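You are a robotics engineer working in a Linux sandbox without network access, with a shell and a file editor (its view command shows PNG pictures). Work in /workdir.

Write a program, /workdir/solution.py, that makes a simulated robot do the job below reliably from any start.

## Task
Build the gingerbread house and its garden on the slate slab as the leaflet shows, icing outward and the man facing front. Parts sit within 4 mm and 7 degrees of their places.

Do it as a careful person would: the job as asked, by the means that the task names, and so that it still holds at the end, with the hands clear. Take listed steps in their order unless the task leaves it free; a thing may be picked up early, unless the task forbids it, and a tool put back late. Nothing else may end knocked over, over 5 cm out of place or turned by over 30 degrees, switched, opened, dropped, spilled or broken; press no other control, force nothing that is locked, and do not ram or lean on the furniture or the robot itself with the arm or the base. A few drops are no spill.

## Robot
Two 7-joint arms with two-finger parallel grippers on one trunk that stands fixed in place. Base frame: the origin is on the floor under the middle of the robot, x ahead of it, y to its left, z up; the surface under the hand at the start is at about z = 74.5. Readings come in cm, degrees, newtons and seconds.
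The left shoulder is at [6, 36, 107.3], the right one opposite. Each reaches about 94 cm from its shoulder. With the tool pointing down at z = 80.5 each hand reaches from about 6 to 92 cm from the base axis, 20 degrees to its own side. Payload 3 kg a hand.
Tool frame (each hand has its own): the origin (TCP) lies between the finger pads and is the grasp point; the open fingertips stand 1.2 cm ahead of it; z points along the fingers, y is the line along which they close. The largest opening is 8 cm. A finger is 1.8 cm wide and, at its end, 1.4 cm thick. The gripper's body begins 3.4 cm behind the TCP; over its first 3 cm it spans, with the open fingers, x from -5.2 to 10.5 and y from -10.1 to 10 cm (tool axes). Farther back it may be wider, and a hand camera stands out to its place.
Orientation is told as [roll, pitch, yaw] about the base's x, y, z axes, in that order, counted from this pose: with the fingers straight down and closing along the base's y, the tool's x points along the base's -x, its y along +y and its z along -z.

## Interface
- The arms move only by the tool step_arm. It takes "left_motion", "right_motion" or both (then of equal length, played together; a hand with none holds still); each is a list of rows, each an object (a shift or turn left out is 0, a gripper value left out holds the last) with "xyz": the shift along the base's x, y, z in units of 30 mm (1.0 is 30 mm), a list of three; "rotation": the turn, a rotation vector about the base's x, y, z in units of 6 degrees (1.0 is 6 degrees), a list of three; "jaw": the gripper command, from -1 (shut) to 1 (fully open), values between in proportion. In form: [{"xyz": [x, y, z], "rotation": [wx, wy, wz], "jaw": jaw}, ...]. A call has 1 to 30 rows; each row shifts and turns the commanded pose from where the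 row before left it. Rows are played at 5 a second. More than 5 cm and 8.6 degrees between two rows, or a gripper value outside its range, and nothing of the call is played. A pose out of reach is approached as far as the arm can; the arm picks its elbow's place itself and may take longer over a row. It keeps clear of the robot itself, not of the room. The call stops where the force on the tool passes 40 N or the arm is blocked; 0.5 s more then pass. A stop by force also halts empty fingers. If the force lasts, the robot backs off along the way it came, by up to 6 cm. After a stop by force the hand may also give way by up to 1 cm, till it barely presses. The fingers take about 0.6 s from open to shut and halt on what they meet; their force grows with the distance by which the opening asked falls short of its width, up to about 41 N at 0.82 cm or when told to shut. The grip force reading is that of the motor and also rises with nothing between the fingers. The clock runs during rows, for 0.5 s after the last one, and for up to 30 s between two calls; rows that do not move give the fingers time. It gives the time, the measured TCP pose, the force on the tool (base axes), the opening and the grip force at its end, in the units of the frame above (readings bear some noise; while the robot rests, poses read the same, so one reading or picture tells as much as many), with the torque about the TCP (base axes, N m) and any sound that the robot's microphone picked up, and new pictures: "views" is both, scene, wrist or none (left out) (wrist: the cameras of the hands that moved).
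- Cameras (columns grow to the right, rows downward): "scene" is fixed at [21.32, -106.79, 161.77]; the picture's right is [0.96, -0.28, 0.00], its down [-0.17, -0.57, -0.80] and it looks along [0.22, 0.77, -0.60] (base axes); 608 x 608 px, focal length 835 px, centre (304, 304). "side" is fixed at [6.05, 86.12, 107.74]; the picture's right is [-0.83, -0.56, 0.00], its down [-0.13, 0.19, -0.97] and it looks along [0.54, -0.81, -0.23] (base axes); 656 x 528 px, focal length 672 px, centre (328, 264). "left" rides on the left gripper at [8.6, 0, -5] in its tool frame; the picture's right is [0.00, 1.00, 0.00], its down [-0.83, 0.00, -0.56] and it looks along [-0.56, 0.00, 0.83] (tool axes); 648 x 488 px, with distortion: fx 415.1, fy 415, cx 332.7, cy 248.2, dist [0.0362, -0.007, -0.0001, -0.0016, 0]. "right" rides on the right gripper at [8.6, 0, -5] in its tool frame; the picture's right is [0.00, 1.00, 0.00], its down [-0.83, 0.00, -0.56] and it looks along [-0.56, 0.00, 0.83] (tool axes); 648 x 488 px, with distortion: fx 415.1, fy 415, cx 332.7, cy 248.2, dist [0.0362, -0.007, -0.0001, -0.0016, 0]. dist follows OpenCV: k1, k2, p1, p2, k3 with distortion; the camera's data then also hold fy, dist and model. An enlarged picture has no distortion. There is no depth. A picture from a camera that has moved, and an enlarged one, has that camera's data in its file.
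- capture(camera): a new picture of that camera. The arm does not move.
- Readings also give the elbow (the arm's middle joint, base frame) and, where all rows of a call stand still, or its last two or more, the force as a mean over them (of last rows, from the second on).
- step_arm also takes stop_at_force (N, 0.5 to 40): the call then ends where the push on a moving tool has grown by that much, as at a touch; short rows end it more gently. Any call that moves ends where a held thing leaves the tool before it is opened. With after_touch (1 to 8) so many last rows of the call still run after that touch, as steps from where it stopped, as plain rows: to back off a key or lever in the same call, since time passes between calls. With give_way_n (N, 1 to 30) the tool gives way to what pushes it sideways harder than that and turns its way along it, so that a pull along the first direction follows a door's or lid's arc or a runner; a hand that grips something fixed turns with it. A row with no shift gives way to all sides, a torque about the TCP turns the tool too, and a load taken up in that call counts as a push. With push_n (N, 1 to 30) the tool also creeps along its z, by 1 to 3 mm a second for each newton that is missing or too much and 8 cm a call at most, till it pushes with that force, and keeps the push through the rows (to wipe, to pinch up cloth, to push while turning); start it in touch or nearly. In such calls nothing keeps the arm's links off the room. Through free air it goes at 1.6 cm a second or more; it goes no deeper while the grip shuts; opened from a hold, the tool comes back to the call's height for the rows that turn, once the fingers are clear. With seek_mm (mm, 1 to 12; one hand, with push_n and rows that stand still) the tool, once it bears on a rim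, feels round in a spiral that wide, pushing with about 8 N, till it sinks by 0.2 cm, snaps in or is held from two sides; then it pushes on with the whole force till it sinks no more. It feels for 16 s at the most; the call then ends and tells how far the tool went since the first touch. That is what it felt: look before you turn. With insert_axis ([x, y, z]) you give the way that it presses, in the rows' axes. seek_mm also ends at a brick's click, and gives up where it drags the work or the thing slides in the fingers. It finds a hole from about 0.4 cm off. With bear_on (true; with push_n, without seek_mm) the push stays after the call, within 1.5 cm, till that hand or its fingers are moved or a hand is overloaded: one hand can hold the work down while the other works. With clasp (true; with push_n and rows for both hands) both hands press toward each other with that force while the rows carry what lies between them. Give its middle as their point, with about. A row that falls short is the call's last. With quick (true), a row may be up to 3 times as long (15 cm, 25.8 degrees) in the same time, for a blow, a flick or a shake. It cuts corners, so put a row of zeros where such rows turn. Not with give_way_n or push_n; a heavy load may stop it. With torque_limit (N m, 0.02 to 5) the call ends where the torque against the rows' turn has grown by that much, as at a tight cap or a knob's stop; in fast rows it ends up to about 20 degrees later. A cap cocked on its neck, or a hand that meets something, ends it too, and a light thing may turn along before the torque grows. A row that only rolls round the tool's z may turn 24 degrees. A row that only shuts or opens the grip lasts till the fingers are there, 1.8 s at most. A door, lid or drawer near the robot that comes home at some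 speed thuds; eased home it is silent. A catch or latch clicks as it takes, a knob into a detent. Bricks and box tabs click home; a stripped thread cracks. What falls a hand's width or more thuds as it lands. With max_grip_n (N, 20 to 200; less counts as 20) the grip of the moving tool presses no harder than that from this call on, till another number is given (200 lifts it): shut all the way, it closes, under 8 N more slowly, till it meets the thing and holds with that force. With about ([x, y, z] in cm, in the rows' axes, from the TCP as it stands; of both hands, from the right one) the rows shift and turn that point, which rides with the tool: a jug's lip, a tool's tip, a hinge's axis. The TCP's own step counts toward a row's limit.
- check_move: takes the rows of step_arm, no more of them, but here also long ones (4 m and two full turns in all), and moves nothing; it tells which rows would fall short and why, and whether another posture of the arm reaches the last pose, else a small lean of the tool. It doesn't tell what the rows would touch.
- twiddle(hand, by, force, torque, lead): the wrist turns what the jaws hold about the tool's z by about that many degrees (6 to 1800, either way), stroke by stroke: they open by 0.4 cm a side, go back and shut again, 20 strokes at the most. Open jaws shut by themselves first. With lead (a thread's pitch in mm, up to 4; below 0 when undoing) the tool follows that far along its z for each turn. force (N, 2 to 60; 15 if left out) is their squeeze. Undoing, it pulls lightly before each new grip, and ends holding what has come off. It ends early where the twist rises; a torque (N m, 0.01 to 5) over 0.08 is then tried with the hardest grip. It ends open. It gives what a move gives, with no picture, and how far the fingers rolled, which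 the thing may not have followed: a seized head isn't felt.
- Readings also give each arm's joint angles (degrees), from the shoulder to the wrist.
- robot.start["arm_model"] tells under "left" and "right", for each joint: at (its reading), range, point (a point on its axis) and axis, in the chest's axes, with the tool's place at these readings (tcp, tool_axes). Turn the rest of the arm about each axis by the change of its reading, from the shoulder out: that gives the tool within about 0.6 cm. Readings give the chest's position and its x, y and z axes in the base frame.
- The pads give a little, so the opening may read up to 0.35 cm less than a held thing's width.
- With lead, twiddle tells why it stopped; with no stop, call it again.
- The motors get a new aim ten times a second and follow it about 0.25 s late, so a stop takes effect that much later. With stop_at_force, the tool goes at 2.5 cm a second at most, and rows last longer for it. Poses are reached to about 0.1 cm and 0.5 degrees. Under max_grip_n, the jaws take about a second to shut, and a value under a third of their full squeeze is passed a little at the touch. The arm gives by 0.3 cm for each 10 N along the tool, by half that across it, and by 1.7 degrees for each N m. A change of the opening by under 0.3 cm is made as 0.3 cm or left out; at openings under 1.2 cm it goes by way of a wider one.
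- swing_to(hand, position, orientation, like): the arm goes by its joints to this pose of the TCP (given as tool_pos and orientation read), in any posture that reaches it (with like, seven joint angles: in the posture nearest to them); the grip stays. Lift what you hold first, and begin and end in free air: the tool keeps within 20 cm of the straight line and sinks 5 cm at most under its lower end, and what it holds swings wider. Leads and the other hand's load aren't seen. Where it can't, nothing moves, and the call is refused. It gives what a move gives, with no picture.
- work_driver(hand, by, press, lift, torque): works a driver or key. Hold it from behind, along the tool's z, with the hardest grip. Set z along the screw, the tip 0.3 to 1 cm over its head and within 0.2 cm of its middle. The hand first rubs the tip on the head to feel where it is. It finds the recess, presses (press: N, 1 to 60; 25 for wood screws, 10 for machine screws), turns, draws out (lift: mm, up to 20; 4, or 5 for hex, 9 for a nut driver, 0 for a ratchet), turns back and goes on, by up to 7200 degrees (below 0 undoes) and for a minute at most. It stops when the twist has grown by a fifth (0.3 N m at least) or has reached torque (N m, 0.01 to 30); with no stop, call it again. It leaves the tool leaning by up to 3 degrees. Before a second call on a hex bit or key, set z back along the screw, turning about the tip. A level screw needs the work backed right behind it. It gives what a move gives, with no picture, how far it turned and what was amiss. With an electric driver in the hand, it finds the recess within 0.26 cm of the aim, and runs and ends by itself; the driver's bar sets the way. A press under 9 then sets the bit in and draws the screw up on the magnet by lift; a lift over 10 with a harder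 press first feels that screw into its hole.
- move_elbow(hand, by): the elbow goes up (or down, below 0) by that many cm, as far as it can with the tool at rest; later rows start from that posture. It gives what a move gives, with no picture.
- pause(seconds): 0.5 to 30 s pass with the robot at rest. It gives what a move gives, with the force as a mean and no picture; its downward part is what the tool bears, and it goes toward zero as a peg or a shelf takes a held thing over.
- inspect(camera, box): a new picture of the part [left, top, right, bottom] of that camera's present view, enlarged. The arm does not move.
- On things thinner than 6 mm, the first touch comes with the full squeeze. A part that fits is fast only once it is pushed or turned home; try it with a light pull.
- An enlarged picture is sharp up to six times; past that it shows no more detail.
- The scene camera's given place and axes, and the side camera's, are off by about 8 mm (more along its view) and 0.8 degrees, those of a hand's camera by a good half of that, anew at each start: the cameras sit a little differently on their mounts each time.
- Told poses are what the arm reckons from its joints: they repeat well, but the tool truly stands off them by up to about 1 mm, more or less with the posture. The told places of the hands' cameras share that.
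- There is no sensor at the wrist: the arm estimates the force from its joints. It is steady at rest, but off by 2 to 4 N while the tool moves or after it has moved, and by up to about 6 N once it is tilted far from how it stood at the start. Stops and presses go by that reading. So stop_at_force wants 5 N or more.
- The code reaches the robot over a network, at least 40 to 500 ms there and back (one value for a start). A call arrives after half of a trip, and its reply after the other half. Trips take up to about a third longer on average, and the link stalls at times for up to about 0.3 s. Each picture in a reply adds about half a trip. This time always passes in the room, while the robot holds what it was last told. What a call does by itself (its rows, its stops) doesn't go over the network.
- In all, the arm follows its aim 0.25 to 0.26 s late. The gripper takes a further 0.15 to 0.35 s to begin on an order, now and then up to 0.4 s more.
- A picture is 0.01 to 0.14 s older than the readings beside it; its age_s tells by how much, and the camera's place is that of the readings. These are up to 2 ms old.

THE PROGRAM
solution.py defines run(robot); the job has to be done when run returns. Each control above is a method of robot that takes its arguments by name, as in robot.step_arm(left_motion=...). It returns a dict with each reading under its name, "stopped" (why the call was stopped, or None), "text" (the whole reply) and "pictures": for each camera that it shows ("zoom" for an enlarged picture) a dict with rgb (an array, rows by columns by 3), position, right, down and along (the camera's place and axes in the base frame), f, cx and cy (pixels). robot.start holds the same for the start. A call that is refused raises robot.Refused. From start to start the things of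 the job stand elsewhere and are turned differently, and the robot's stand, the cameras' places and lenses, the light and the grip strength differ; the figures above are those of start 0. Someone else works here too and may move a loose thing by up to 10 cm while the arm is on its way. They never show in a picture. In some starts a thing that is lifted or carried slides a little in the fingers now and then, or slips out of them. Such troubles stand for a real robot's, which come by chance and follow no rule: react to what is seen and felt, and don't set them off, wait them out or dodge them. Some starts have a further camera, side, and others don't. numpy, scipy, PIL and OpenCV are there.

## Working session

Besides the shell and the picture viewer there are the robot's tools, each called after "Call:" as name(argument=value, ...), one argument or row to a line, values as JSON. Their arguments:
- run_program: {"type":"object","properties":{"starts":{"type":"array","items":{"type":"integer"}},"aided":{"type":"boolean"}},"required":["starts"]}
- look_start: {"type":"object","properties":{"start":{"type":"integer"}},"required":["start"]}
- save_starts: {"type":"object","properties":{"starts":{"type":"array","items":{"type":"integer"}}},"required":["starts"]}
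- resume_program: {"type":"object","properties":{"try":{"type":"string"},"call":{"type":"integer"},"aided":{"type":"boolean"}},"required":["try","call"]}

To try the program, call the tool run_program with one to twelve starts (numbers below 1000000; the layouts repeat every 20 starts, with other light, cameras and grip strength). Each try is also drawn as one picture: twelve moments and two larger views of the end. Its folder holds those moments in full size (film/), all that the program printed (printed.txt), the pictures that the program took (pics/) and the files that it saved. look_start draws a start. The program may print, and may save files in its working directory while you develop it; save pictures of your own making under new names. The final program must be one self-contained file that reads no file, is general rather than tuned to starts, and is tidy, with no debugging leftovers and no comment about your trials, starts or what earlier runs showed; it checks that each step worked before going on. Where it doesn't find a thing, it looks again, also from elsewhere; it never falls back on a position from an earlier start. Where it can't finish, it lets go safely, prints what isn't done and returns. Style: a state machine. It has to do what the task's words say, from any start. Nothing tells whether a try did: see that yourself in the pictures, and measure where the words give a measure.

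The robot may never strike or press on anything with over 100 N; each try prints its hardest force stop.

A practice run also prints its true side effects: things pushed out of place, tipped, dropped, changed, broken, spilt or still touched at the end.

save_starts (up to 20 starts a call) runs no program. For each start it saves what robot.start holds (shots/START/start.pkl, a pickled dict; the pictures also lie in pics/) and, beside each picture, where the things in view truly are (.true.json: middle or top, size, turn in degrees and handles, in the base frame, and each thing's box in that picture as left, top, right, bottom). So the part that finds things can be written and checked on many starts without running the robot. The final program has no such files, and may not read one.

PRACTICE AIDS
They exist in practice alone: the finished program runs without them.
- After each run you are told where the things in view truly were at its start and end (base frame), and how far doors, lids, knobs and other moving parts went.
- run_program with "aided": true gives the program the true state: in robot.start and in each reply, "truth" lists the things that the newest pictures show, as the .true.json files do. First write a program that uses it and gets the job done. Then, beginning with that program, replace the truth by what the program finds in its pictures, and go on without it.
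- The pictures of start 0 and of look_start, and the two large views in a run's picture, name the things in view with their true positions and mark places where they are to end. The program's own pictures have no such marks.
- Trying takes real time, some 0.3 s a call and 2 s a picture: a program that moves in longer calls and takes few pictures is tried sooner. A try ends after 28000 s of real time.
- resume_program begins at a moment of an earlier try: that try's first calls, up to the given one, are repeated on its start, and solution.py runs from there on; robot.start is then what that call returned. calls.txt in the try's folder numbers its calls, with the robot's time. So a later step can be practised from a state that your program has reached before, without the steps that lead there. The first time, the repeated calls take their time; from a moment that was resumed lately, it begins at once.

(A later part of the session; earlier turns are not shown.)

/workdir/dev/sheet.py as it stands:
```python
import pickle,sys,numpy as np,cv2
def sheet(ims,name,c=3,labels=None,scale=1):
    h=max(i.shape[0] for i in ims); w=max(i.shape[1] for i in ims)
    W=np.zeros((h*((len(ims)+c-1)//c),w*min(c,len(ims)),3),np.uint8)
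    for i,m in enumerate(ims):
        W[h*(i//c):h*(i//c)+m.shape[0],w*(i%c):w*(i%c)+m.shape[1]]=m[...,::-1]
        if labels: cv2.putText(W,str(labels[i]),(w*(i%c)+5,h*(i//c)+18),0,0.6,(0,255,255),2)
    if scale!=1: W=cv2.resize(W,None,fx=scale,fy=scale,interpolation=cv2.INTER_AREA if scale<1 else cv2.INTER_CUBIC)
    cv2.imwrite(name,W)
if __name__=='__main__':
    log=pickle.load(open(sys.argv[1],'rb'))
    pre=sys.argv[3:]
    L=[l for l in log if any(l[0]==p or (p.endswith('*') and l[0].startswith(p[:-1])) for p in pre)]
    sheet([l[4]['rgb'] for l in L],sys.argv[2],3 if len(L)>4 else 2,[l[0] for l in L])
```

View /tmp/a.png

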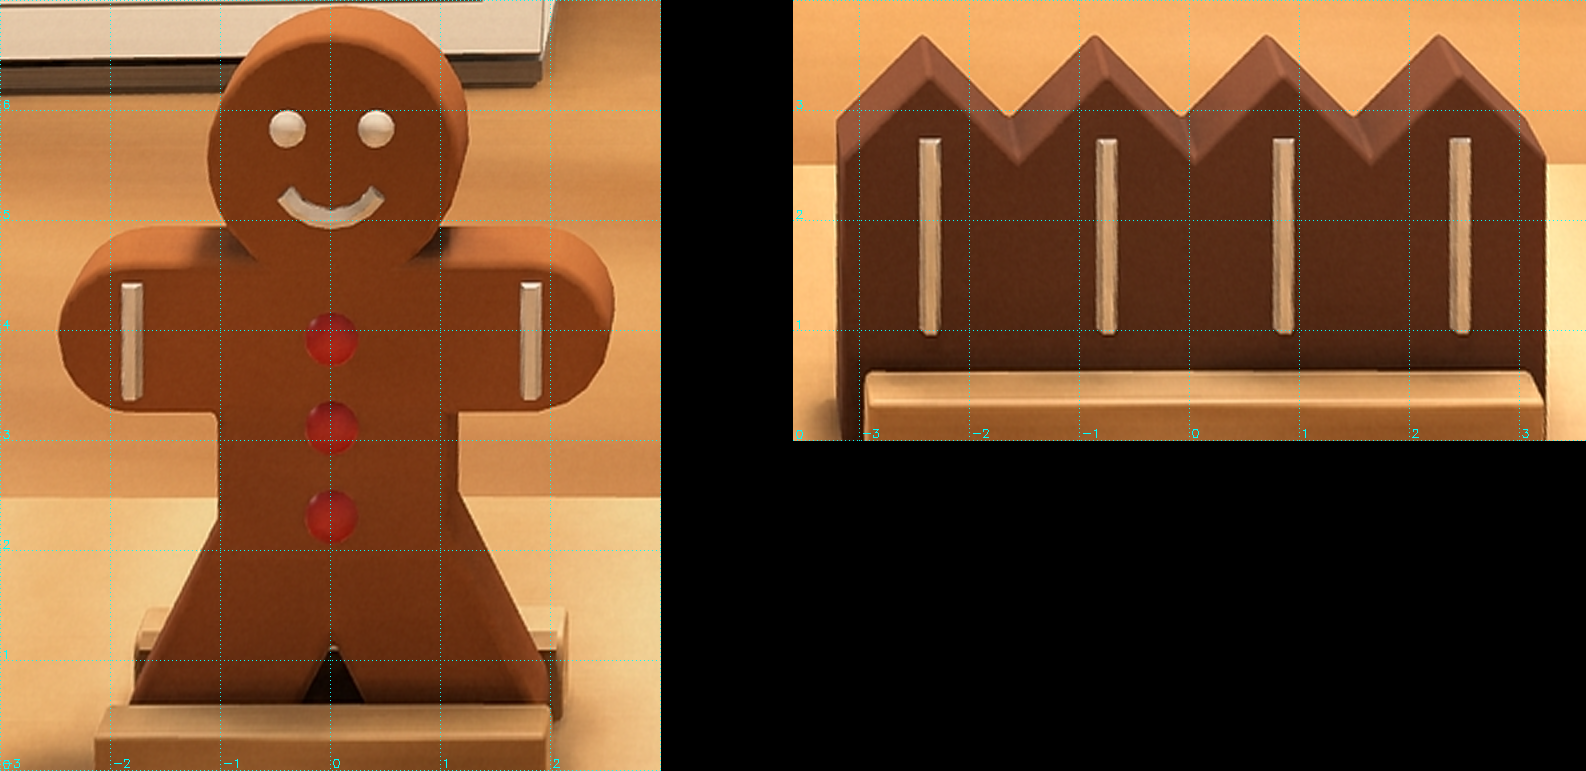

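View /tmp/b.png

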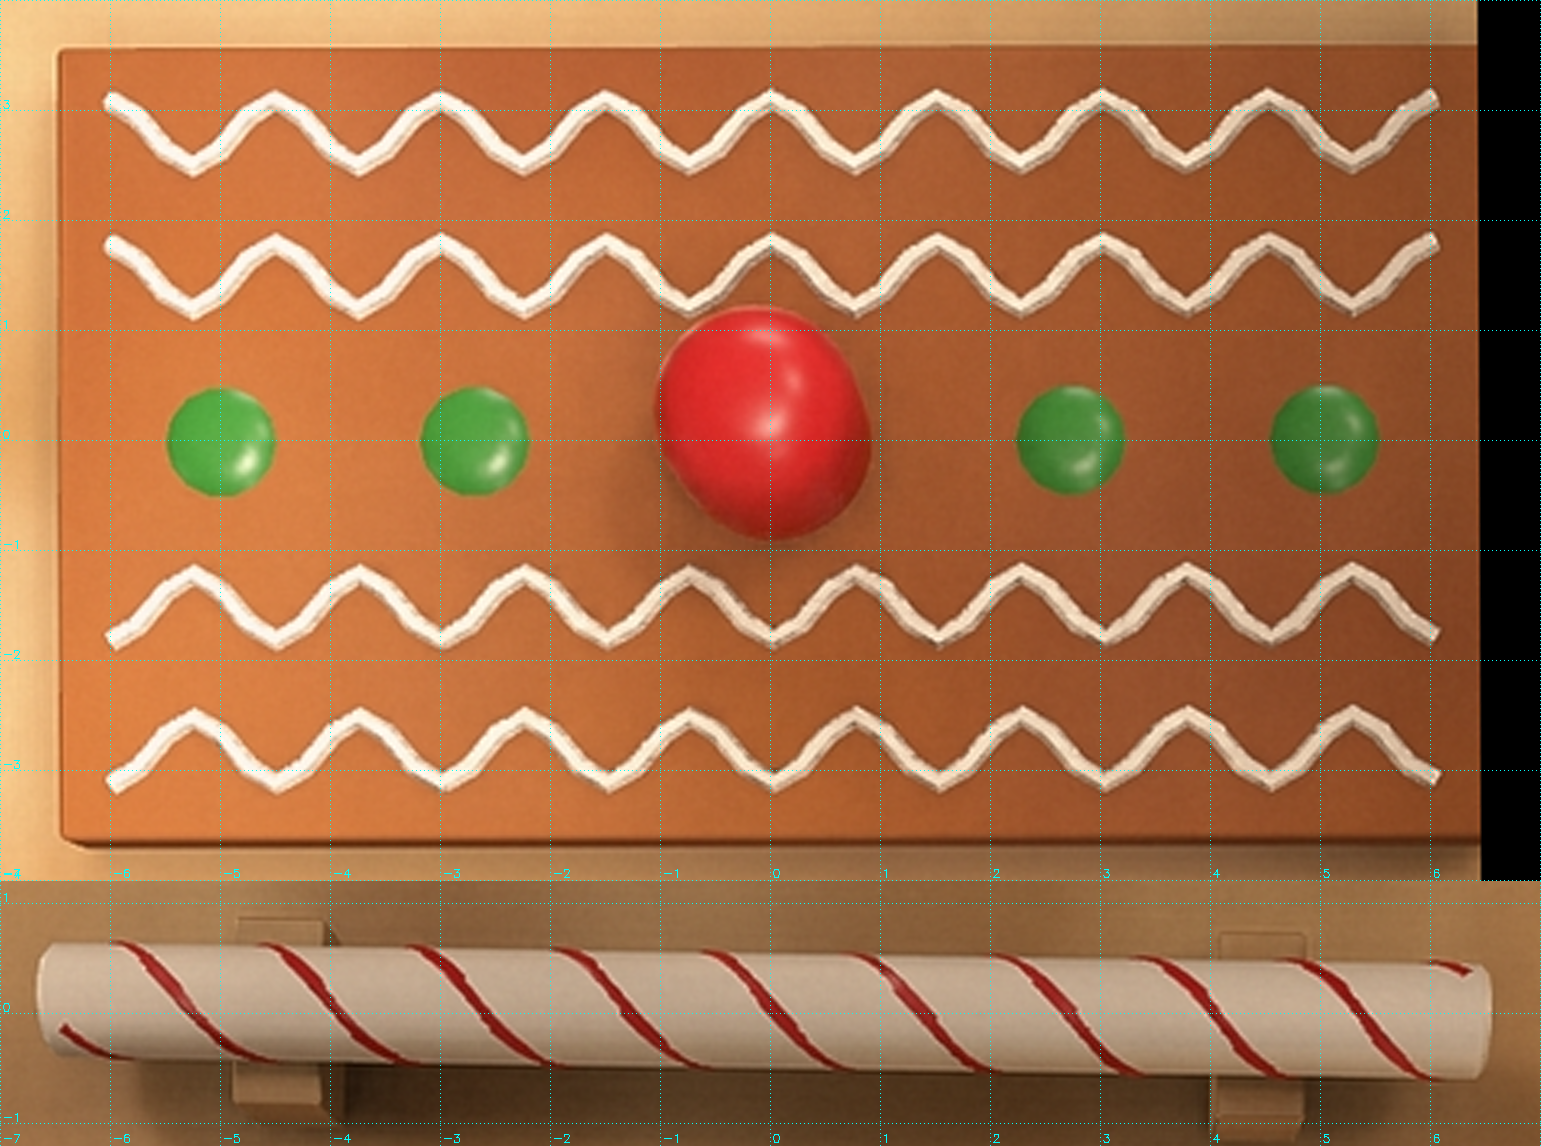

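View /tmp/c.png

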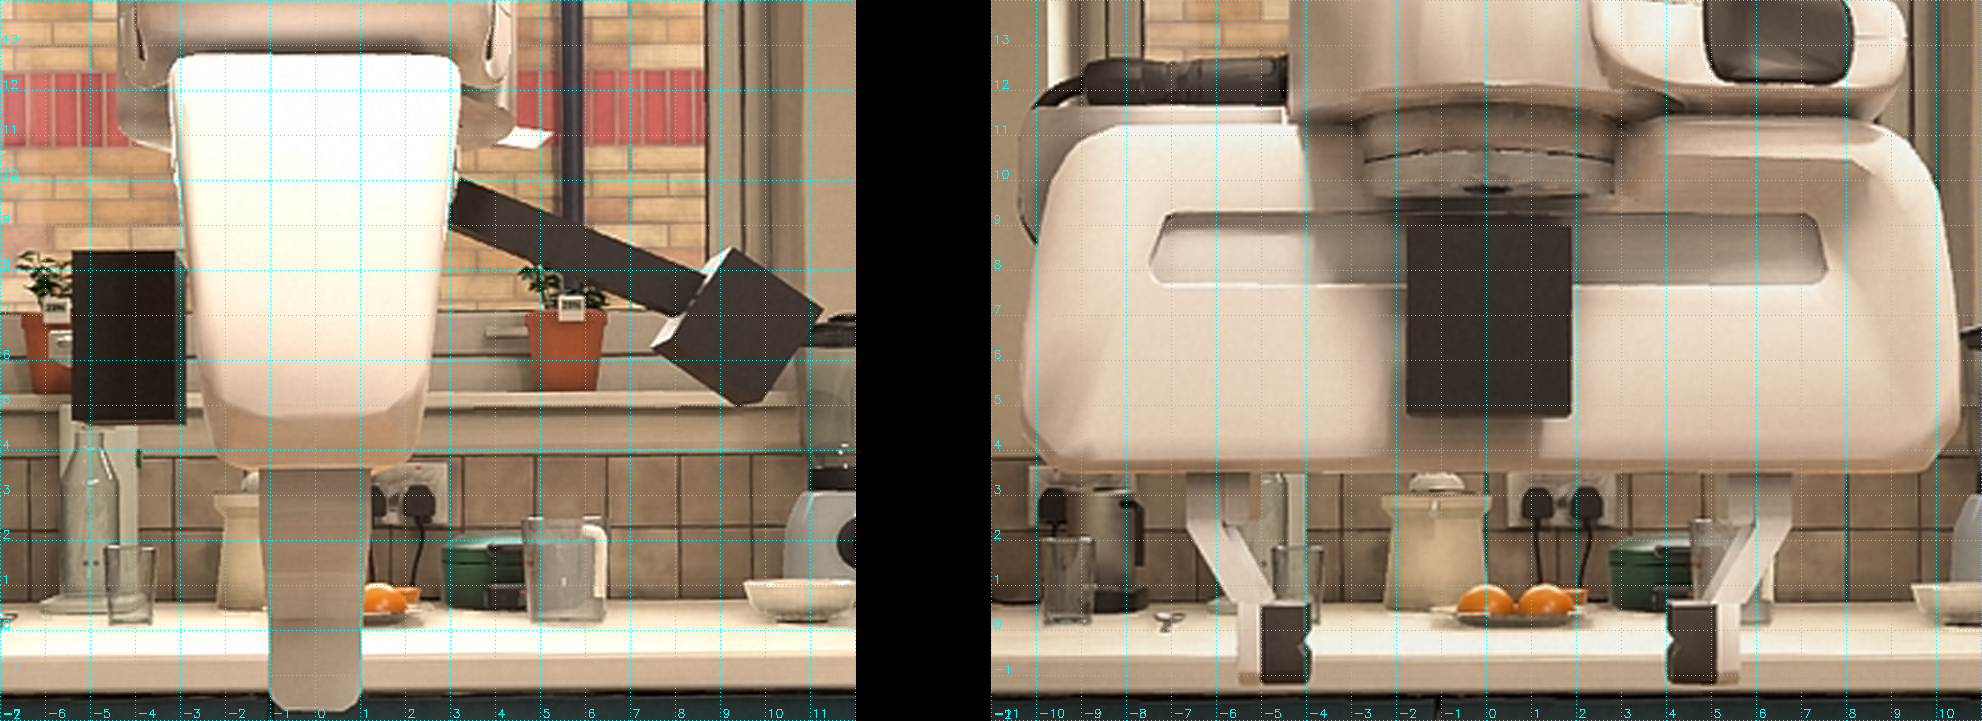

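```bash
mkdir -p /workdir/src; cd /workdir
cat > src/a_geometry.py <<'E'
"""Builds the gingerbread house and its garden on the slate slab.

Lengths are in cm and angles in degrees. Poses are 4 x 4 matrices.
"""
from dataclasses import dataclass, field
from functools import lru_cache

import cv2
import numpy as np
from scipy.optimize import least_squares
from scipy.spatial.transform import Rotation


# ---------------------------------------------------------------- geometry

UP = np.array([0.0, 0.0, 1.0])


def shift(x=0.0, y=0.0, z=0.0):
    pose = np.eye(4)
    pose[:3, 3] = x, y, z
    return pose


def turn(axes, degrees):
    pose = np.eye(4)
    pose[:3, :3] = Rotation.from_euler(axes, degrees, degrees=True).as_matrix()
    return pose


def frame(x, y, z, origin=(0, 0, 0)):
    """The pose with these axes, made exactly orthonormal."""
    pose = shift(*origin)
    pose[:3, :3] = Rotation.from_matrix(np.array([x, y, z], float).T).as_matrix()
    return pose


def twist(vector):
    """The pose for a shift and a rotation vector."""
    pose = shift(*vector[:3])
    pose[:3, :3] = cv2.Rodrigues(np.radians(np.array(vector[3:], float)))[0]
    return pose


def untwist(pose):
    return np.r_[pose[:3, 3], Rotation.from_matrix(pose[:3, :3]).as_rotvec(degrees=True)]


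def inverse(pose):
    result = np.eye(4)
    result[:3, :3] = pose[:3, :3].T
    result[:3, 3] = -pose[:3, :3].T @ pose[:3, 3]
    return result


def apply(pose, points):
    return np.asarray(points, float) @ pose[:3, :3].T + pose[:3, 3]


def unit(vectors):
    vectors = np.asarray(vectors, float)
    return vectors / np.maximum(np.linalg.norm(vectors, axis=-1, keepdims=True), 1e-9)


def moved(pose, step):
    """The pose shifted along the base's axes."""
    return shift(*step) @ pose


def difference(start, end):
    """Shift and rotation vector from one pose to another, in the base's axes."""
    rotation = Rotation.from_matrix(end[:3, :3] @ start[:3, :3].T)
    return np.r_[end[:3, 3] - start[:3, 3], rotation.as_rotvec(degrees=True)]


def advanced(pose, step):
    """The pose after a shift and a turn about its own origin, in the base's axes."""
    result = twist(np.r_[0, 0, 0, step[3:]]) @ pose
    result[:3, 3] = pose[:3, 3] + step[:3]
    return result


def gap(a, b):
    """Distance and angle between two poses."""
    step = difference(a, b)
    return np.linalg.norm(step[:3]), np.linalg.norm(step[3:])


def heading(vector):
    return np.degrees(np.arctan2(vector[1], vector[0]))


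def wrapped(degrees):
    return (degrees + 180.0) % 360.0 - 180.0


def arc(x, y, radius, first=0.0, last=360.0, count=16):
    angles = np.radians(np.linspace(first, last, count, endpoint=last - first < 360))
    return [(x + radius * np.cos(a), y + radius * np.sin(a)) for a in angles]


def mirrored(half):
    """A whole outline from its right half, which runs from the bottom to the top."""
    return list(half) + [(-x, y) for x, y in reversed(half) if abs(x) > 1e-6]


def rectangle(x0, x1, y0, y1):
    return [(x0, y0), (x1, y0), (x1, y1), (x0, y1)]


def spaced(a, b, step):
    """Points spread evenly between two others, without the ends."""
    count = max(1, round(np.linalg.norm(np.subtract(b, a)) / step))
    return np.add(a, np.outer((np.arange(count) + 0.5) / count, np.subtract(b, a)))


def outline_distance(outline, points):
    """Signed distance from a polygon, negative inside."""
    side = np.roll(outline, -1, axis=0) - outline
    offset = points[:, None, :] - outline
    along = np.clip((offset * side).sum(2) / (side * side).sum(1), 0, 1)
    distance = np.linalg.norm(offset - along[..., None] * side, axis=2).min(1)
    straddles = (offset[..., 1] >= 0) != (offset[..., 1] >= side[:, 1])
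    to_left = (side[:, 0] * offset[..., 1] > side[:, 1] * offset[..., 0]) == (side[:, 1] > 0)
    return np.where((straddles & to_left).sum(1) % 2, -distance, distance)


class Prism:
    """An outline in the xy plane of a pose, drawn out along its z from low to high."""

    def __init__(self, outline, low, high, pose=np.eye(4), colour=None):
        outline = np.array(outline, float)
        clockwise = cv2.contourArea(outline.astype(np.float32), oriented=True) < 0
        self.outline = outline[::-1] if clockwise else outline
        self.low, self.high, self.pose, self.colour = low, high, pose, colour
        self.box = np.array([[*outline.min(0), low], [*outline.max(0), high]])
        self.to_own = inverse(pose)

    def own_distance(self, points):
        across = outline_distance(self.outline, points[:, :2])
        along = np.maximum(self.low - points[:, 2], points[:, 2] - self.high)
        outside = np.hypot(np.maximum(across, 0), np.maximum(along, 0))
        return outside + np.minimum(np.maximum(across, along), 0)

    def distance(self, points, reach=3.0):
        """Signed distances of the points; exact up to the reach."""
        points = apply(self.to_own, points)
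        distance = np.maximum(self.box[0] - points, points - self.box[1]).max(1)
        near = distance < reach
        distance[near] = self.own_distance(points[near])
        return distance

    def hides(self, points, eye, margin=0.0):
        """Which of the points cannot be seen from the eye for this prism."""
        points = apply(self.to_own, points)
        ray = apply(self.to_own, eye) - points
        ray[np.abs(ray) < 1e-9] = 1e-9
        a, b = (self.box[0] - margin - points) / ray, (self.box[1] + margin - points) / ray
        enter = np.maximum(np.minimum(a, b).max(1), 0)
        leave = np.minimum(np.maximum(a, b).min(1), 1)
        hidden = enter < leave
        if hidden.any():
            steps = np.linspace(enter[hidden], leave[hidden], 14)[1:-1, :, None]
            samples = (points[hidden] + steps * ray[hidden]).reshape(-1, 3)
            hidden[hidden] = (self.own_distance(samples).reshape(12, -1) < margin).any(0)
        return hidden

    def edges(self, step):
        """Points on the edges, with the edge's direction and the normals of its two faces."""
        found = []
        corners = np.c_[self.outline, np.zeros(len(self.outline))]
        ways = unit(np.roll(corners, -1, axis=0) - corners)
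        normals = np.cross(ways, UP)
        for i, corner in enumerate(corners):
            for height, face in ((self.low, -UP), (self.high, UP)):
                for point in spaced(corner, corners[(i + 1) % len(corners)], step):
                    found.append((point + height * UP, ways[i], normals[i], face))
            for point in spaced(corner + self.low * UP, corner + self.high * UP, step / 2):
                found.append((point, UP, normals[i], normals[i - 1]))
        found = np.array(found) @ self.pose[:3, :3].T
        found[:, 0] += self.pose[:3, 3]
        return found

    def faces(self, step):
        """Points on the faces, with their normals."""
        found = []
        grid = np.stack(np.meshgrid(*[spaced([a], [b], step)[:, 0] for a, b in self.box.T[:2]]), -1)
        grid = grid.reshape(-1, 2)
        for point in grid[outline_distance(self.outline, grid) < -0.1]:
            found += [((*point, self.low), -UP), ((*point, self.high), UP)]
        for a, b in zip(self.outline, np.roll(self.outline, -1, axis=0)):
            normal = np.cross(unit([*(b - a), 0]), UP)
            for height in spaced([self.low], [self.high], step)[:, 0]:
                found += [((*point, height), normal) for point in spaced(a, b, step)]
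        found = np.array(found) @ self.pose[:3, :3].T
        found[:, 0] += self.pose[:3, 3]
        return found
E
cat > src/b_shapes.py <<'E'


# ---------------------------------------------------------------- the kit

THICKNESS = 0.7
SLAB_THICKNESS = 1.2
BOARD_THICKNESS = 0.8
CLIP_HEIGHT = 1.0
PITCH = 40.0
FACING = turn("x", 90)
FRONT = shift(y=-THICKNESS / 2) @ FACING
BACK = turn("z", 180) @ FRONT
PALE = ("white", "yellow")


@dataclass
class Mark:
    """A decoration on a face: its edges and points that have its colour."""
    colour: str
    edges: np.ndarray
    spots: np.ndarray
    radius: float


def mark(colour, face, rim, outward, spots, radius, height):
    def lifted(points, z=height):
        return apply(face, np.c_[points, np.full(len(points), z)])

    normal = face[:3, 2]
    outward = np.c_[outward, np.zeros(len(outward))] @ face[:3, :3].T
    edges = [(p, np.cross(normal, o), normal, o) for p, o in zip(lifted(rim), outward)]
    spots = [(p, normal) for p in lifted(spots, max(height, 0.08))]
    return Mark(colour, np.array(edges), np.array(spots), radius)


def dot(colour, face, x, y, radius, height=0.04):
    outward = np.array(arc(0, 0, 1, 10, 370, int(6 + 14 * radius)))
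    spots = arc(x, y, radius * 0.55, 45, 405, 4) if radius > 0.7 else [(x, y)]
    return mark(colour, face, (x, y) + radius * outward, outward, spots, radius, height)


def piping(face, line, width=0.17):
    """A line of white icing."""
    line = np.array(line, float)
    pieces = [(p, unit(b - a)) for a, b in zip(line, line[1:]) for p in spaced(a, b, 0.6)]
    middle, way = np.array(pieces).transpose(1, 0, 2)
    outward = np.r_[way, -way] @ np.array([[0, 1], [-1, 0]])
    rim = np.r_[middle, middle] + outward * width / 2
    return mark("white", face, rim, outward, middle, width / 2, 0.05)


def zigzag(face, half_length, y, swing, period):
    count = round(4 * half_length / period) + 1
    xs = np.linspace(-half_length, half_length, count)
    return piping(face, [(x, y + swing * (-1) ** i) for i, x in enumerate(xs)])


def window(x, z):
    return [dot("yellow", FRONT, x, z, 1.0), piping(FRONT, arc(x, z, 1.09, 0, 359.9, 15))]


class Shape:
    """Solids and marks of one kind of thing, sampled for fitting and for clearance checks."""

    def __init__(self, solids, marks=(), step=0.35):
        self.solids, self.marks = solids, list(marks)
        self.colour = solids[0].colour
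        pieces = [(s.edges(step), s.colour, False) for s in solids]
        pieces += [(m.edges, m.colour, True) for m in self.marks]
        self.edges = np.concatenate([edges for edges, _, _ in pieces])
        self.painted = np.concatenate([[painted] * len(edges) for edges, _, painted in pieces])
        self.brighter = np.concatenate([[colour in PALE] * len(edges) for edges, colour, _ in pieces])
        faces = [s.faces(0.6) for s in solids]
        self.skin = np.concatenate([self.edges[~self.painted, 0]] + [f[:, 0] for f in faces])
        self.box = np.array([self.skin.min(0), self.skin.max(0)])
        self.middle = self.box.mean(0)
        self.radius = np.linalg.norm(self.box[1] - self.middle)
        self.spots = {}
        for solid, spots in zip(solids, faces):
            self.add_spots(solid.colour, spots[self.unmarked(spots[:, 0])])
        for decoration in self.marks:
            self.add_spots(decoration.colour, decoration.spots)

    def unmarked(self, points):
        free = np.ones(len(points), bool)
        for decoration in self.marks:
            distances = np.linalg.norm(points[:, None] - decoration.spots[:, 0], axis=2)
            free &= distances.min(1) > min(decoration.radius, 0.6) + 0.2
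        return free

    def add_spots(self, colour, spots):
        self.spots[colour] = np.concatenate([self.spots.get(colour, spots[:0]), spots])

    def distance(self, points):
        return np.min([solid.distance(points) for solid in self.solids], axis=0)


def biscuit(half, colour, marks):
    """A flat part: x runs along it, z up from its foot, and its icing faces -y."""
    body = Prism(mirrored(half), -THICKNESS / 2, THICKNESS / 2, FACING, colour)
    return Shape([body], marks)


def slot(x, mouth, end):
    """The outline of a slot with a chamfered mouth, from its left lip to its right lip."""
    throat = mouth + 0.35 * np.sign(end - mouth)
    return [(x - 0.62, mouth), (x - 0.42, throat), (x - 0.42, end),
            (x + 0.42, end), (x + 0.42, throat), (x + 0.62, mouth)]


def wall():
    half = [(6.2, 0), (6.2, 6)] + slot(4.5, 6, 2.95)[::-1]
    return biscuit(half, "brown", window(-1.9, 3.1) + window(1.9, 3.1) + [zigzag(FRONT, 3.6, 5.3, 0.2, 1.2)])


def gable(with_door):
    door = [(0.7, 4.4), (1.4, 3.4), (1.4, 0)] if with_door else []
    ear = [(6.2, 6), (6.65, 6.536), (6.037, 7.05), (5.587, 6.514)]
    marks = window(0, 7.4)
    for x in (-2.8, 2.8):
        marks += [dot(colour, FRONT, x, z, 0.35) for colour, z in (("red", 2), ("green", 3.5), ("red", 5))]
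    if with_door:
        marks.append(piping(FRONT, mirrored([(1.7, 0.15), (1.7, 3.5), (0.92, 4.68)])))
    return biscuit(door + slot(4.5, 0, 3.05) + [(6.2, 0)] + ear + [(0, 11.2)], "brown", marks)


def tree(tall):
    tiers = [(2.8, 0), (2.8, 0.9), (1.7, 2.7), (2.3, 2.7), (1.3, 4.6), (1.8, 4.6)]
    if tall:
        half = slot(0, 0, 3.25)[3:] + tiers + [(0.15, 8)]
    else:
        half = tiers + [(1.12, 6)] + slot(0, 6, 3.15)[:2:-1]
    marks = [dot("red" if tall else "white", face, side * x, z, 0.22)
             for face in (FRONT, BACK) for side in (-1, 1) for x, z in ((1.8, 1.37), (1.3, 3.28), (1.0, 4.98))]
    return biscuit(half, "green", marks)


def man():
    half = [(0, 1.2), (0.6, 0), (1.9, 0), (1.9, 0.5), (1.0, 2.3), (1.0, 3.3)]
    half += arc(1.79, 3.95, 0.65, -90, 90, 7) + arc(0, 5.5, 1.1, -55, 90, 9)
    marks = [dot("red", FRONT, 0, z, 0.24) for z in (2.33, 3.13, 3.93)]
    for side in (-1, 1):
        marks += [dot("white", FRONT, side * 0.4, 5.85, 0.16), piping(FRONT, [(side * 1.8, 3.4), (side * 1.8, 4.45)])]
    return biscuit(half, "brown", marks)


def fence():
    half = [(3.2, 0), (3.2, 2.6), (2.4, 3.4), (1.6, 2.6), (0.8, 3.4), (0, 2.6)]
    return biscuit(half, "brown", [piping(FRONT, [(x, 1.0), (x, 2.78)], 0.19) for x in (-2.4, -0.8, 0.8, 2.4)])


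def roof():
    """x runs down the slope, y along the ridge and z out from the underside."""
    top = shift(z=THICKNESS)
    marks = [dot("green", top, 0, y, 0.5) for y in (-5, -2.7, 2.7, 5)]
    marks += [zigzag(top @ turn("z", 90), 6, y, 0.3 * np.sign(y), 1.5) for y in (-2.8, -1.5, 1.5, 2.8)]
    return Shape([Prism(rectangle(-3.6, 3.6, -6.5, 6.5), 0, THICKNESS, colour="brown"),
                  Prism(arc(0, 0, 0.88), THICKNESS, THICKNESS + 1.35, colour="red")], marks)


def stick():
    """y runs along the stick's axis."""
    return Shape([Prism(arc(0, 0, 0.5, count=20), -6.5, 6.5, FACING, "white")], step=0.5)


def clips(place, start, end):
    """The pair of U-shaped clips that holds a part's foot."""
    def profile(inner):
        return [(inner, 0), (inner + 0.5, 0), (inner + 0.5, 0.94), (inner + 0.44, CLIP_HEIGHT),
                (inner + 0.2, CLIP_HEIGHT), (inner, 0.72)]

    bars = []
    for flip in (0, 180):
        half = place @ turn("z", flip)
        bars.append(Prism(profile(end + 0.08), -0.4, 0.4, half @ FACING, "white"))
        for low, high in ((start, end + 0.5), (-end - 0.5, -start)):
            bars.append(Prism(profile(0.4), low, high, half @ turn("z", 90) @ FACING, "white"))
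    return bars


# Places in the slab's frame: x to the right, y to the back, z up from its top.
SIDES = {"left": -1, "right": 1}
WALL_PLACES = {name: shift(4.5 * side, 2.5) @ turn("z", 90 * side) for name, side in SIDES.items()}
TREE_PLACES = {name: shift(11.3 * side, 4) for name, side in SIDES.items()}
ROOF_PLACES = {name: shift(y=2.5) @ turn("z", 90 - 90 * side) @ shift(2.829, 0, 8.828) @ turn("y", PITCH)
               for name, side in SIDES.items()}
MAN_PLACE, FENCE_PLACE, STICK_PLACE = shift(-8.5, -7), shift(8.5, -7), shift(0, 2.5, 11.84)


def slab():
    solids = [Prism(rectangle(-15.5, 15.5, -10.5, 10.5), -SLAB_THICKNESS, 0, colour="grey")]
    for side in SIDES:
        solids += clips(WALL_PLACES[side], 5.2, 6.2) + clips(TREE_PLACES[side], 1.2, 2.8)
    solids += clips(MAN_PLACE, 0.6, 1.9) + clips(FENCE_PLACE, 1.6, 3.2)
    return Shape(solids, [dot("yellow", np.eye(4), 0, y, 0.79, 0.06) for y in (-4.5, -6.6, -8.7)], step=0.5)


SHAPES = {"slab": slab(), "wall": wall(), "door gable": gable(True), "plain gable": gable(False),
          "roof": roof(), "stick": stick(), "short tree": tree(False), "tall tree": tree(True),
          "man": man(), "fence": fence()}


@lru_cache(maxsize=None)
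def finger_solids(opening):
    """The two fingers in the tool's frame."""
    y = opening / 2
    profile = [(y, 1.2), (y + 1.5, 1.2), (y + 1.5, -0.6), (y + 2.65, -2.5), (y + 2.65, -3.5),
               (y + 1.2, -3.5), (y + 1.2, -2.3), (y + 0.6, -0.65), (y, -0.65)]
    return [Prism(profile, -0.92, 0.92, turn("z", side) @ FACING) for side in (90, -90)]


HAND_BODY = [Prism(mirrored([(3.2, -12), (2.5, -6), (1.9, -3.4)]), -10.3, 10.3, FACING),
             Prism(rectangle(-5.3, -2.5, -8.4, -4.3), -1.8, 1.8, FACING),
             Prism([(7.4, -6.2), (9.6, -4.6), (11.3, -7.1), (9.2, -8.6), (2.8, -10.1), (2.8, -8.8)],
                   -1.5, 1.5, FACING),
             Prism(arc(0, 0, 5.5, count=12), -30, -11)]
E
cat > dev/lib.py <<'E'
import glob,sys,pickle,json
sys.path.insert(0,'/workdir/dev')
from sheet import sheet
for _f in sorted(glob.glob('/workdir/src/*.py')): exec(compile(open(_f).read(),_f,'exec'))
np.set_printoptions(precision=2,suppress=True,linewidth=160)
E
time python3 -c "
import sys; sys.path.insert(0,'dev')
from lib import *
for k,s in SHAPES.items(): print(k,len(s.edges),len(s.skin),{c:len(v) for c,v in s.spots.items()},s.box.ravel())
print(outline_distance(np.array(rectangle(0,2,0,1),float),np.array([[1,.5],[3,.5],[-1,.5],[1,2.]])))
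"
```

```text
slab 2239 6880 {'grey': 3952, 'white': 704, 'yellow': 12} [-15.5 -10.5  -1.2  15.5  10.5   1. ]
wall 458 802 {'brown': 432, 'yellow': 8, 'white': 40} [-6.2  -0.35 -0.    6.2   0.35  6.  ]
door gable 618 1070 {'brown': 554, 'yellow': 4, 'white': 33, 'red': 4, 'green': 2} [-6.65 -0.35 -0.    6.65  0.35 11.2 ]
plain gable 512 1049 {'brown': 617, 'yellow': 4, 'white': 14, 'red': 4, 'green': 2} [-6.65 -0.35 -0.    6.65  0.35 11.2 ]
roof 716 1046 {'brown': 504, 'red': 42, 'green': 4, 'white': 128} [-3.6  -6.5   0.    3.6   6.5   2.05]
stick 1080 1528 {'white': 448} [-0.5 -6.5 -0.5  0.5  6.5  0.5]
short tree 348 402 {'green': 146, 'white': 12} [-2.8  -0.35 -0.    2.8   0.35  6.  ]
tall tree 370 436 {'green': 162, 'red': 12} [-2.8  -0.35 -0.    2.8   0.35  8.  ]
man 367 450 {'brown': 126, 'red': 3, 'white': 6} [-2.44 -0.35 -0.    2.44  0.35  6.6 ]
fence 180 303 {'brown': 135, 'white': 12} [-3.2  -0.35 -0.    3.2   0.35  3.4 ]
[-0.5  1.   1.   1. ]
real	0m0.646s
user	0m0.635s
sys	0m0.095s
```

```bash
cd /workdir; ls; cat src/a_geometry.py
```

```text
dev
pics
runs
shots
solution.py
src
start0
"""Builds the gingerbread house and its garden on the slate slab.

Lengths are in cm and angles in degrees. Poses are 4 x 4 matrices.
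"""
from dataclasses import dataclass, field
from functools import lru_cache

import cv2
import numpy as np
from scipy.optimize import least_squares
from scipy.spatial.transform import Rotation


# ---------------------------------------------------------------- geometry

UP = np.array([0.0, 0.0, 1.0])


def shift(x=0.0, y=0.0, z=0.0):
    pose = np.eye(4)
    pose[:3, 3] = x, y, z
    return pose


def turn(axes, degrees):
    pose = np.eye(4)
    pose[:3, :3] = Rotation.from_euler(axes, degrees, degrees=True).as_matrix()
    return pose


def frame(x, y, z, origin=(0, 0, 0)):
    """The pose with these axes, made exactly orthonormal."""
    pose = shift(*origin)
    pose[:3, :3] = Rotation.from_matrix(np.array([x, y, z], float).T).as_matrix()
    return pose


def twist(vector):
    """The pose for a shift and a rotation vector."""
    pose = shift(*vector[:3])
    pose[:3, :3] = cv2.Rodrigues(np.radians(np.array(vector[3:], float)))[0]
    return pose


def untwist(pose):
    return np.r_[pose[:3, 3], Rotation.from_matrix(pose[:3, :3]).as_rotvec(degrees=True)]


def inverse(pose):
    result = np.eye(4)
    result[:3, :3] = pose[:3, :3].T
    result[:3, 3] = -pose[:3, :3].T @ pose[:3, 3]
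    return result


def apply(pose, points):
    return np.asarray(points, float) @ pose[:3, :3].T + pose[:3, 3]


def unit(vectors):
    vectors = np.asarray(vectors, float)
    return vectors / np.maximum(np.linalg.norm(vectors, axis=-1, keepdims=True), 1e-9)


def moved(pose, step):
    """The pose shifted along the base's axes."""
    return shift(*step) @ pose


def difference(start, end):
    """Shift and rotation vector from one pose to another, in the base's axes."""
    rotation = Rotation.from_matrix(end[:3, :3] @ start[:3, :3].T)
    return np.r_[end[:3, 3] - start[:3, 3], rotation.as_rotvec(degrees=True)]


def advanced(pose, step):
    """The pose after a shift and a turn about its own origin, in the base's axes."""
    result = twist(np.r_[0, 0, 0, step[3:]]) @ pose
    result[:3, 3] = pose[:3, 3] + step[:3]
    return result


def gap(a, b):
    """Distance and angle between two poses."""
    step = difference(a, b)
    return np.linalg.norm(step[:3]), np.linalg.norm(step[3:])


def heading(vector):
    return np.degrees(np.arctan2(vector[1], vector[0]))


def wrapped(degrees):
    return (degrees + 180.0) % 360.0 - 180.0


def arc(x, y, radius, first=0.0, last=360.0, count=16):
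    angles = np.radians(np.linspace(first, last, count, endpoint=last - first < 360))
    return [(x + radius * np.cos(a), y + radius * np.sin(a)) for a in angles]


def mirrored(half):
    """A whole outline from its right half, which runs from the bottom to the top."""
    return list(half) + [(-x, y) for x, y in reversed(half) if abs(x) > 1e-6]


def rectangle(x0, x1, y0, y1):
    return [(x0, y0), (x1, y0), (x1, y1), (x0, y1)]


def spaced(a, b, step):
    """Points spread evenly between two others, without the ends."""
    count = max(1, round(np.linalg.norm(np.subtract(b, a)) / step))
    return np.add(a, np.outer((np.arange(count) + 0.5) / count, np.subtract(b, a)))


def outline_distance(outline, points):
    """Signed distance from a polygon, negative inside."""
    side = np.roll(outline, -1, axis=0) - outline
    offset = points[:, None, :] - outline
    along = np.clip((offset * side).sum(2) / (side * side).sum(1), 0, 1)
    distance = np.linalg.norm(offset - along[..., None] * side, axis=2).min(1)
    straddles = (offset[..., 1] >= 0) != (offset[..., 1] >= side[:, 1])
    to_left = (side[:, 0] * offset[..., 1] > side[:, 1] * offset[..., 0]) == (side[:, 1] > 0)
    return np.where((straddles & to_left).sum(1) % 2, -distance, distance)


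class Prism:
    """An outline in the xy plane of a pose, drawn out along its z from low to high."""

    def __init__(self, outline, low, high, pose=np.eye(4), colour=None):
        outline = np.array(outline, float)
        clockwise = cv2.contourArea(outline.astype(np.float32), oriented=True) < 0
        self.outline = outline[::-1] if clockwise else outline
        self.low, self.high, self.pose, self.colour = low, high, pose, colour
        self.box = np.array([[*outline.min(0), low], [*outline.max(0), high]])
        self.to_own = inverse(pose)

    def own_distance(self, points):
        across = outline_distance(self.outline, points[:, :2])
        along = np.maximum(self.low - points[:, 2], points[:, 2] - self.high)
        outside = np.hypot(np.maximum(across, 0), np.maximum(along, 0))
        return outside + np.minimum(np.maximum(across, along), 0)

    def distance(self, points, reach=3.0):
        """Signed distances of the points; exact up to the reach."""
        points = apply(self.to_own, points)
        distance = np.maximum(self.box[0] - points, points - self.box[1]).max(1)
        near = distance < reach
        distance[near] = self.own_distance(points[near])
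        return distance

    def hides(self, points, eye, margin=0.0):
        """Which of the points cannot be seen from the eye for this prism."""
        points = apply(self.to_own, points)
        ray = apply(self.to_own, eye) - points
        ray[np.abs(ray) < 1e-9] = 1e-9
        a, b = (self.box[0] - margin - points) / ray, (self.box[1] + margin - points) / ray
        enter = np.maximum(np.minimum(a, b).max(1), 0)
        leave = np.minimum(np.maximum(a, b).min(1), 1)
        hidden = enter < leave
        if hidden.any():
            steps = np.linspace(enter[hidden], leave[hidden], 14)[1:-1, :, None]
            samples = (points[hidden] + steps * ray[hidden]).reshape(-1, 3)
            hidden[hidden] = (self.own_distance(samples).reshape(12, -1) < margin).any(0)
        return hidden

    def edges(self, step):
        """Points on the edges, with the edge's direction and the normals of its two faces."""
        found = []
        corners = np.c_[self.outline, np.zeros(len(self.outline))]
        ways = unit(np.roll(corners, -1, axis=0) - corners)
        normals = np.cross(ways, UP)
        for i, corner in enumerate(corners):
            for height, face in ((self.low, -UP), (self.high, UP)):
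                for point in spaced(corner, corners[(i + 1) % len(corners)], step):
                    found.append((point + height * UP, ways[i], normals[i], face))
            for point in spaced(corner + self.low * UP, corner + self.high * UP, step / 2):
                found.append((point, UP, normals[i], normals[i - 1]))
        found = np.array(found) @ self.pose[:3, :3].T
        found[:, 0] += self.pose[:3, 3]
        return found

    def faces(self, step):
        """Points on the faces, with their normals."""
        found = []
        grid = np.stack(np.meshgrid(*[spaced([a], [b], step)[:, 0] for a, b in self.box.T[:2]]), -1)
        grid = grid.reshape(-1, 2)
        for point in grid[outline_distance(self.outline, grid) < -0.1]:
            found += [((*point, self.low), -UP), ((*point, self.high), UP)]
        for a, b in zip(self.outline, np.roll(self.outline, -1, axis=0)):
            normal = np.cross(unit([*(b - a), 0]), UP)
            for height in spaced([self.low], [self.high], step)[:, 0]:
                found += [((*point, height), normal) for point in spaced(a, b, step)]
        found = np.array(found) @ self.pose[:3, :3].T
        found[:, 0] += self.pose[:3, 3]
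        return found
```

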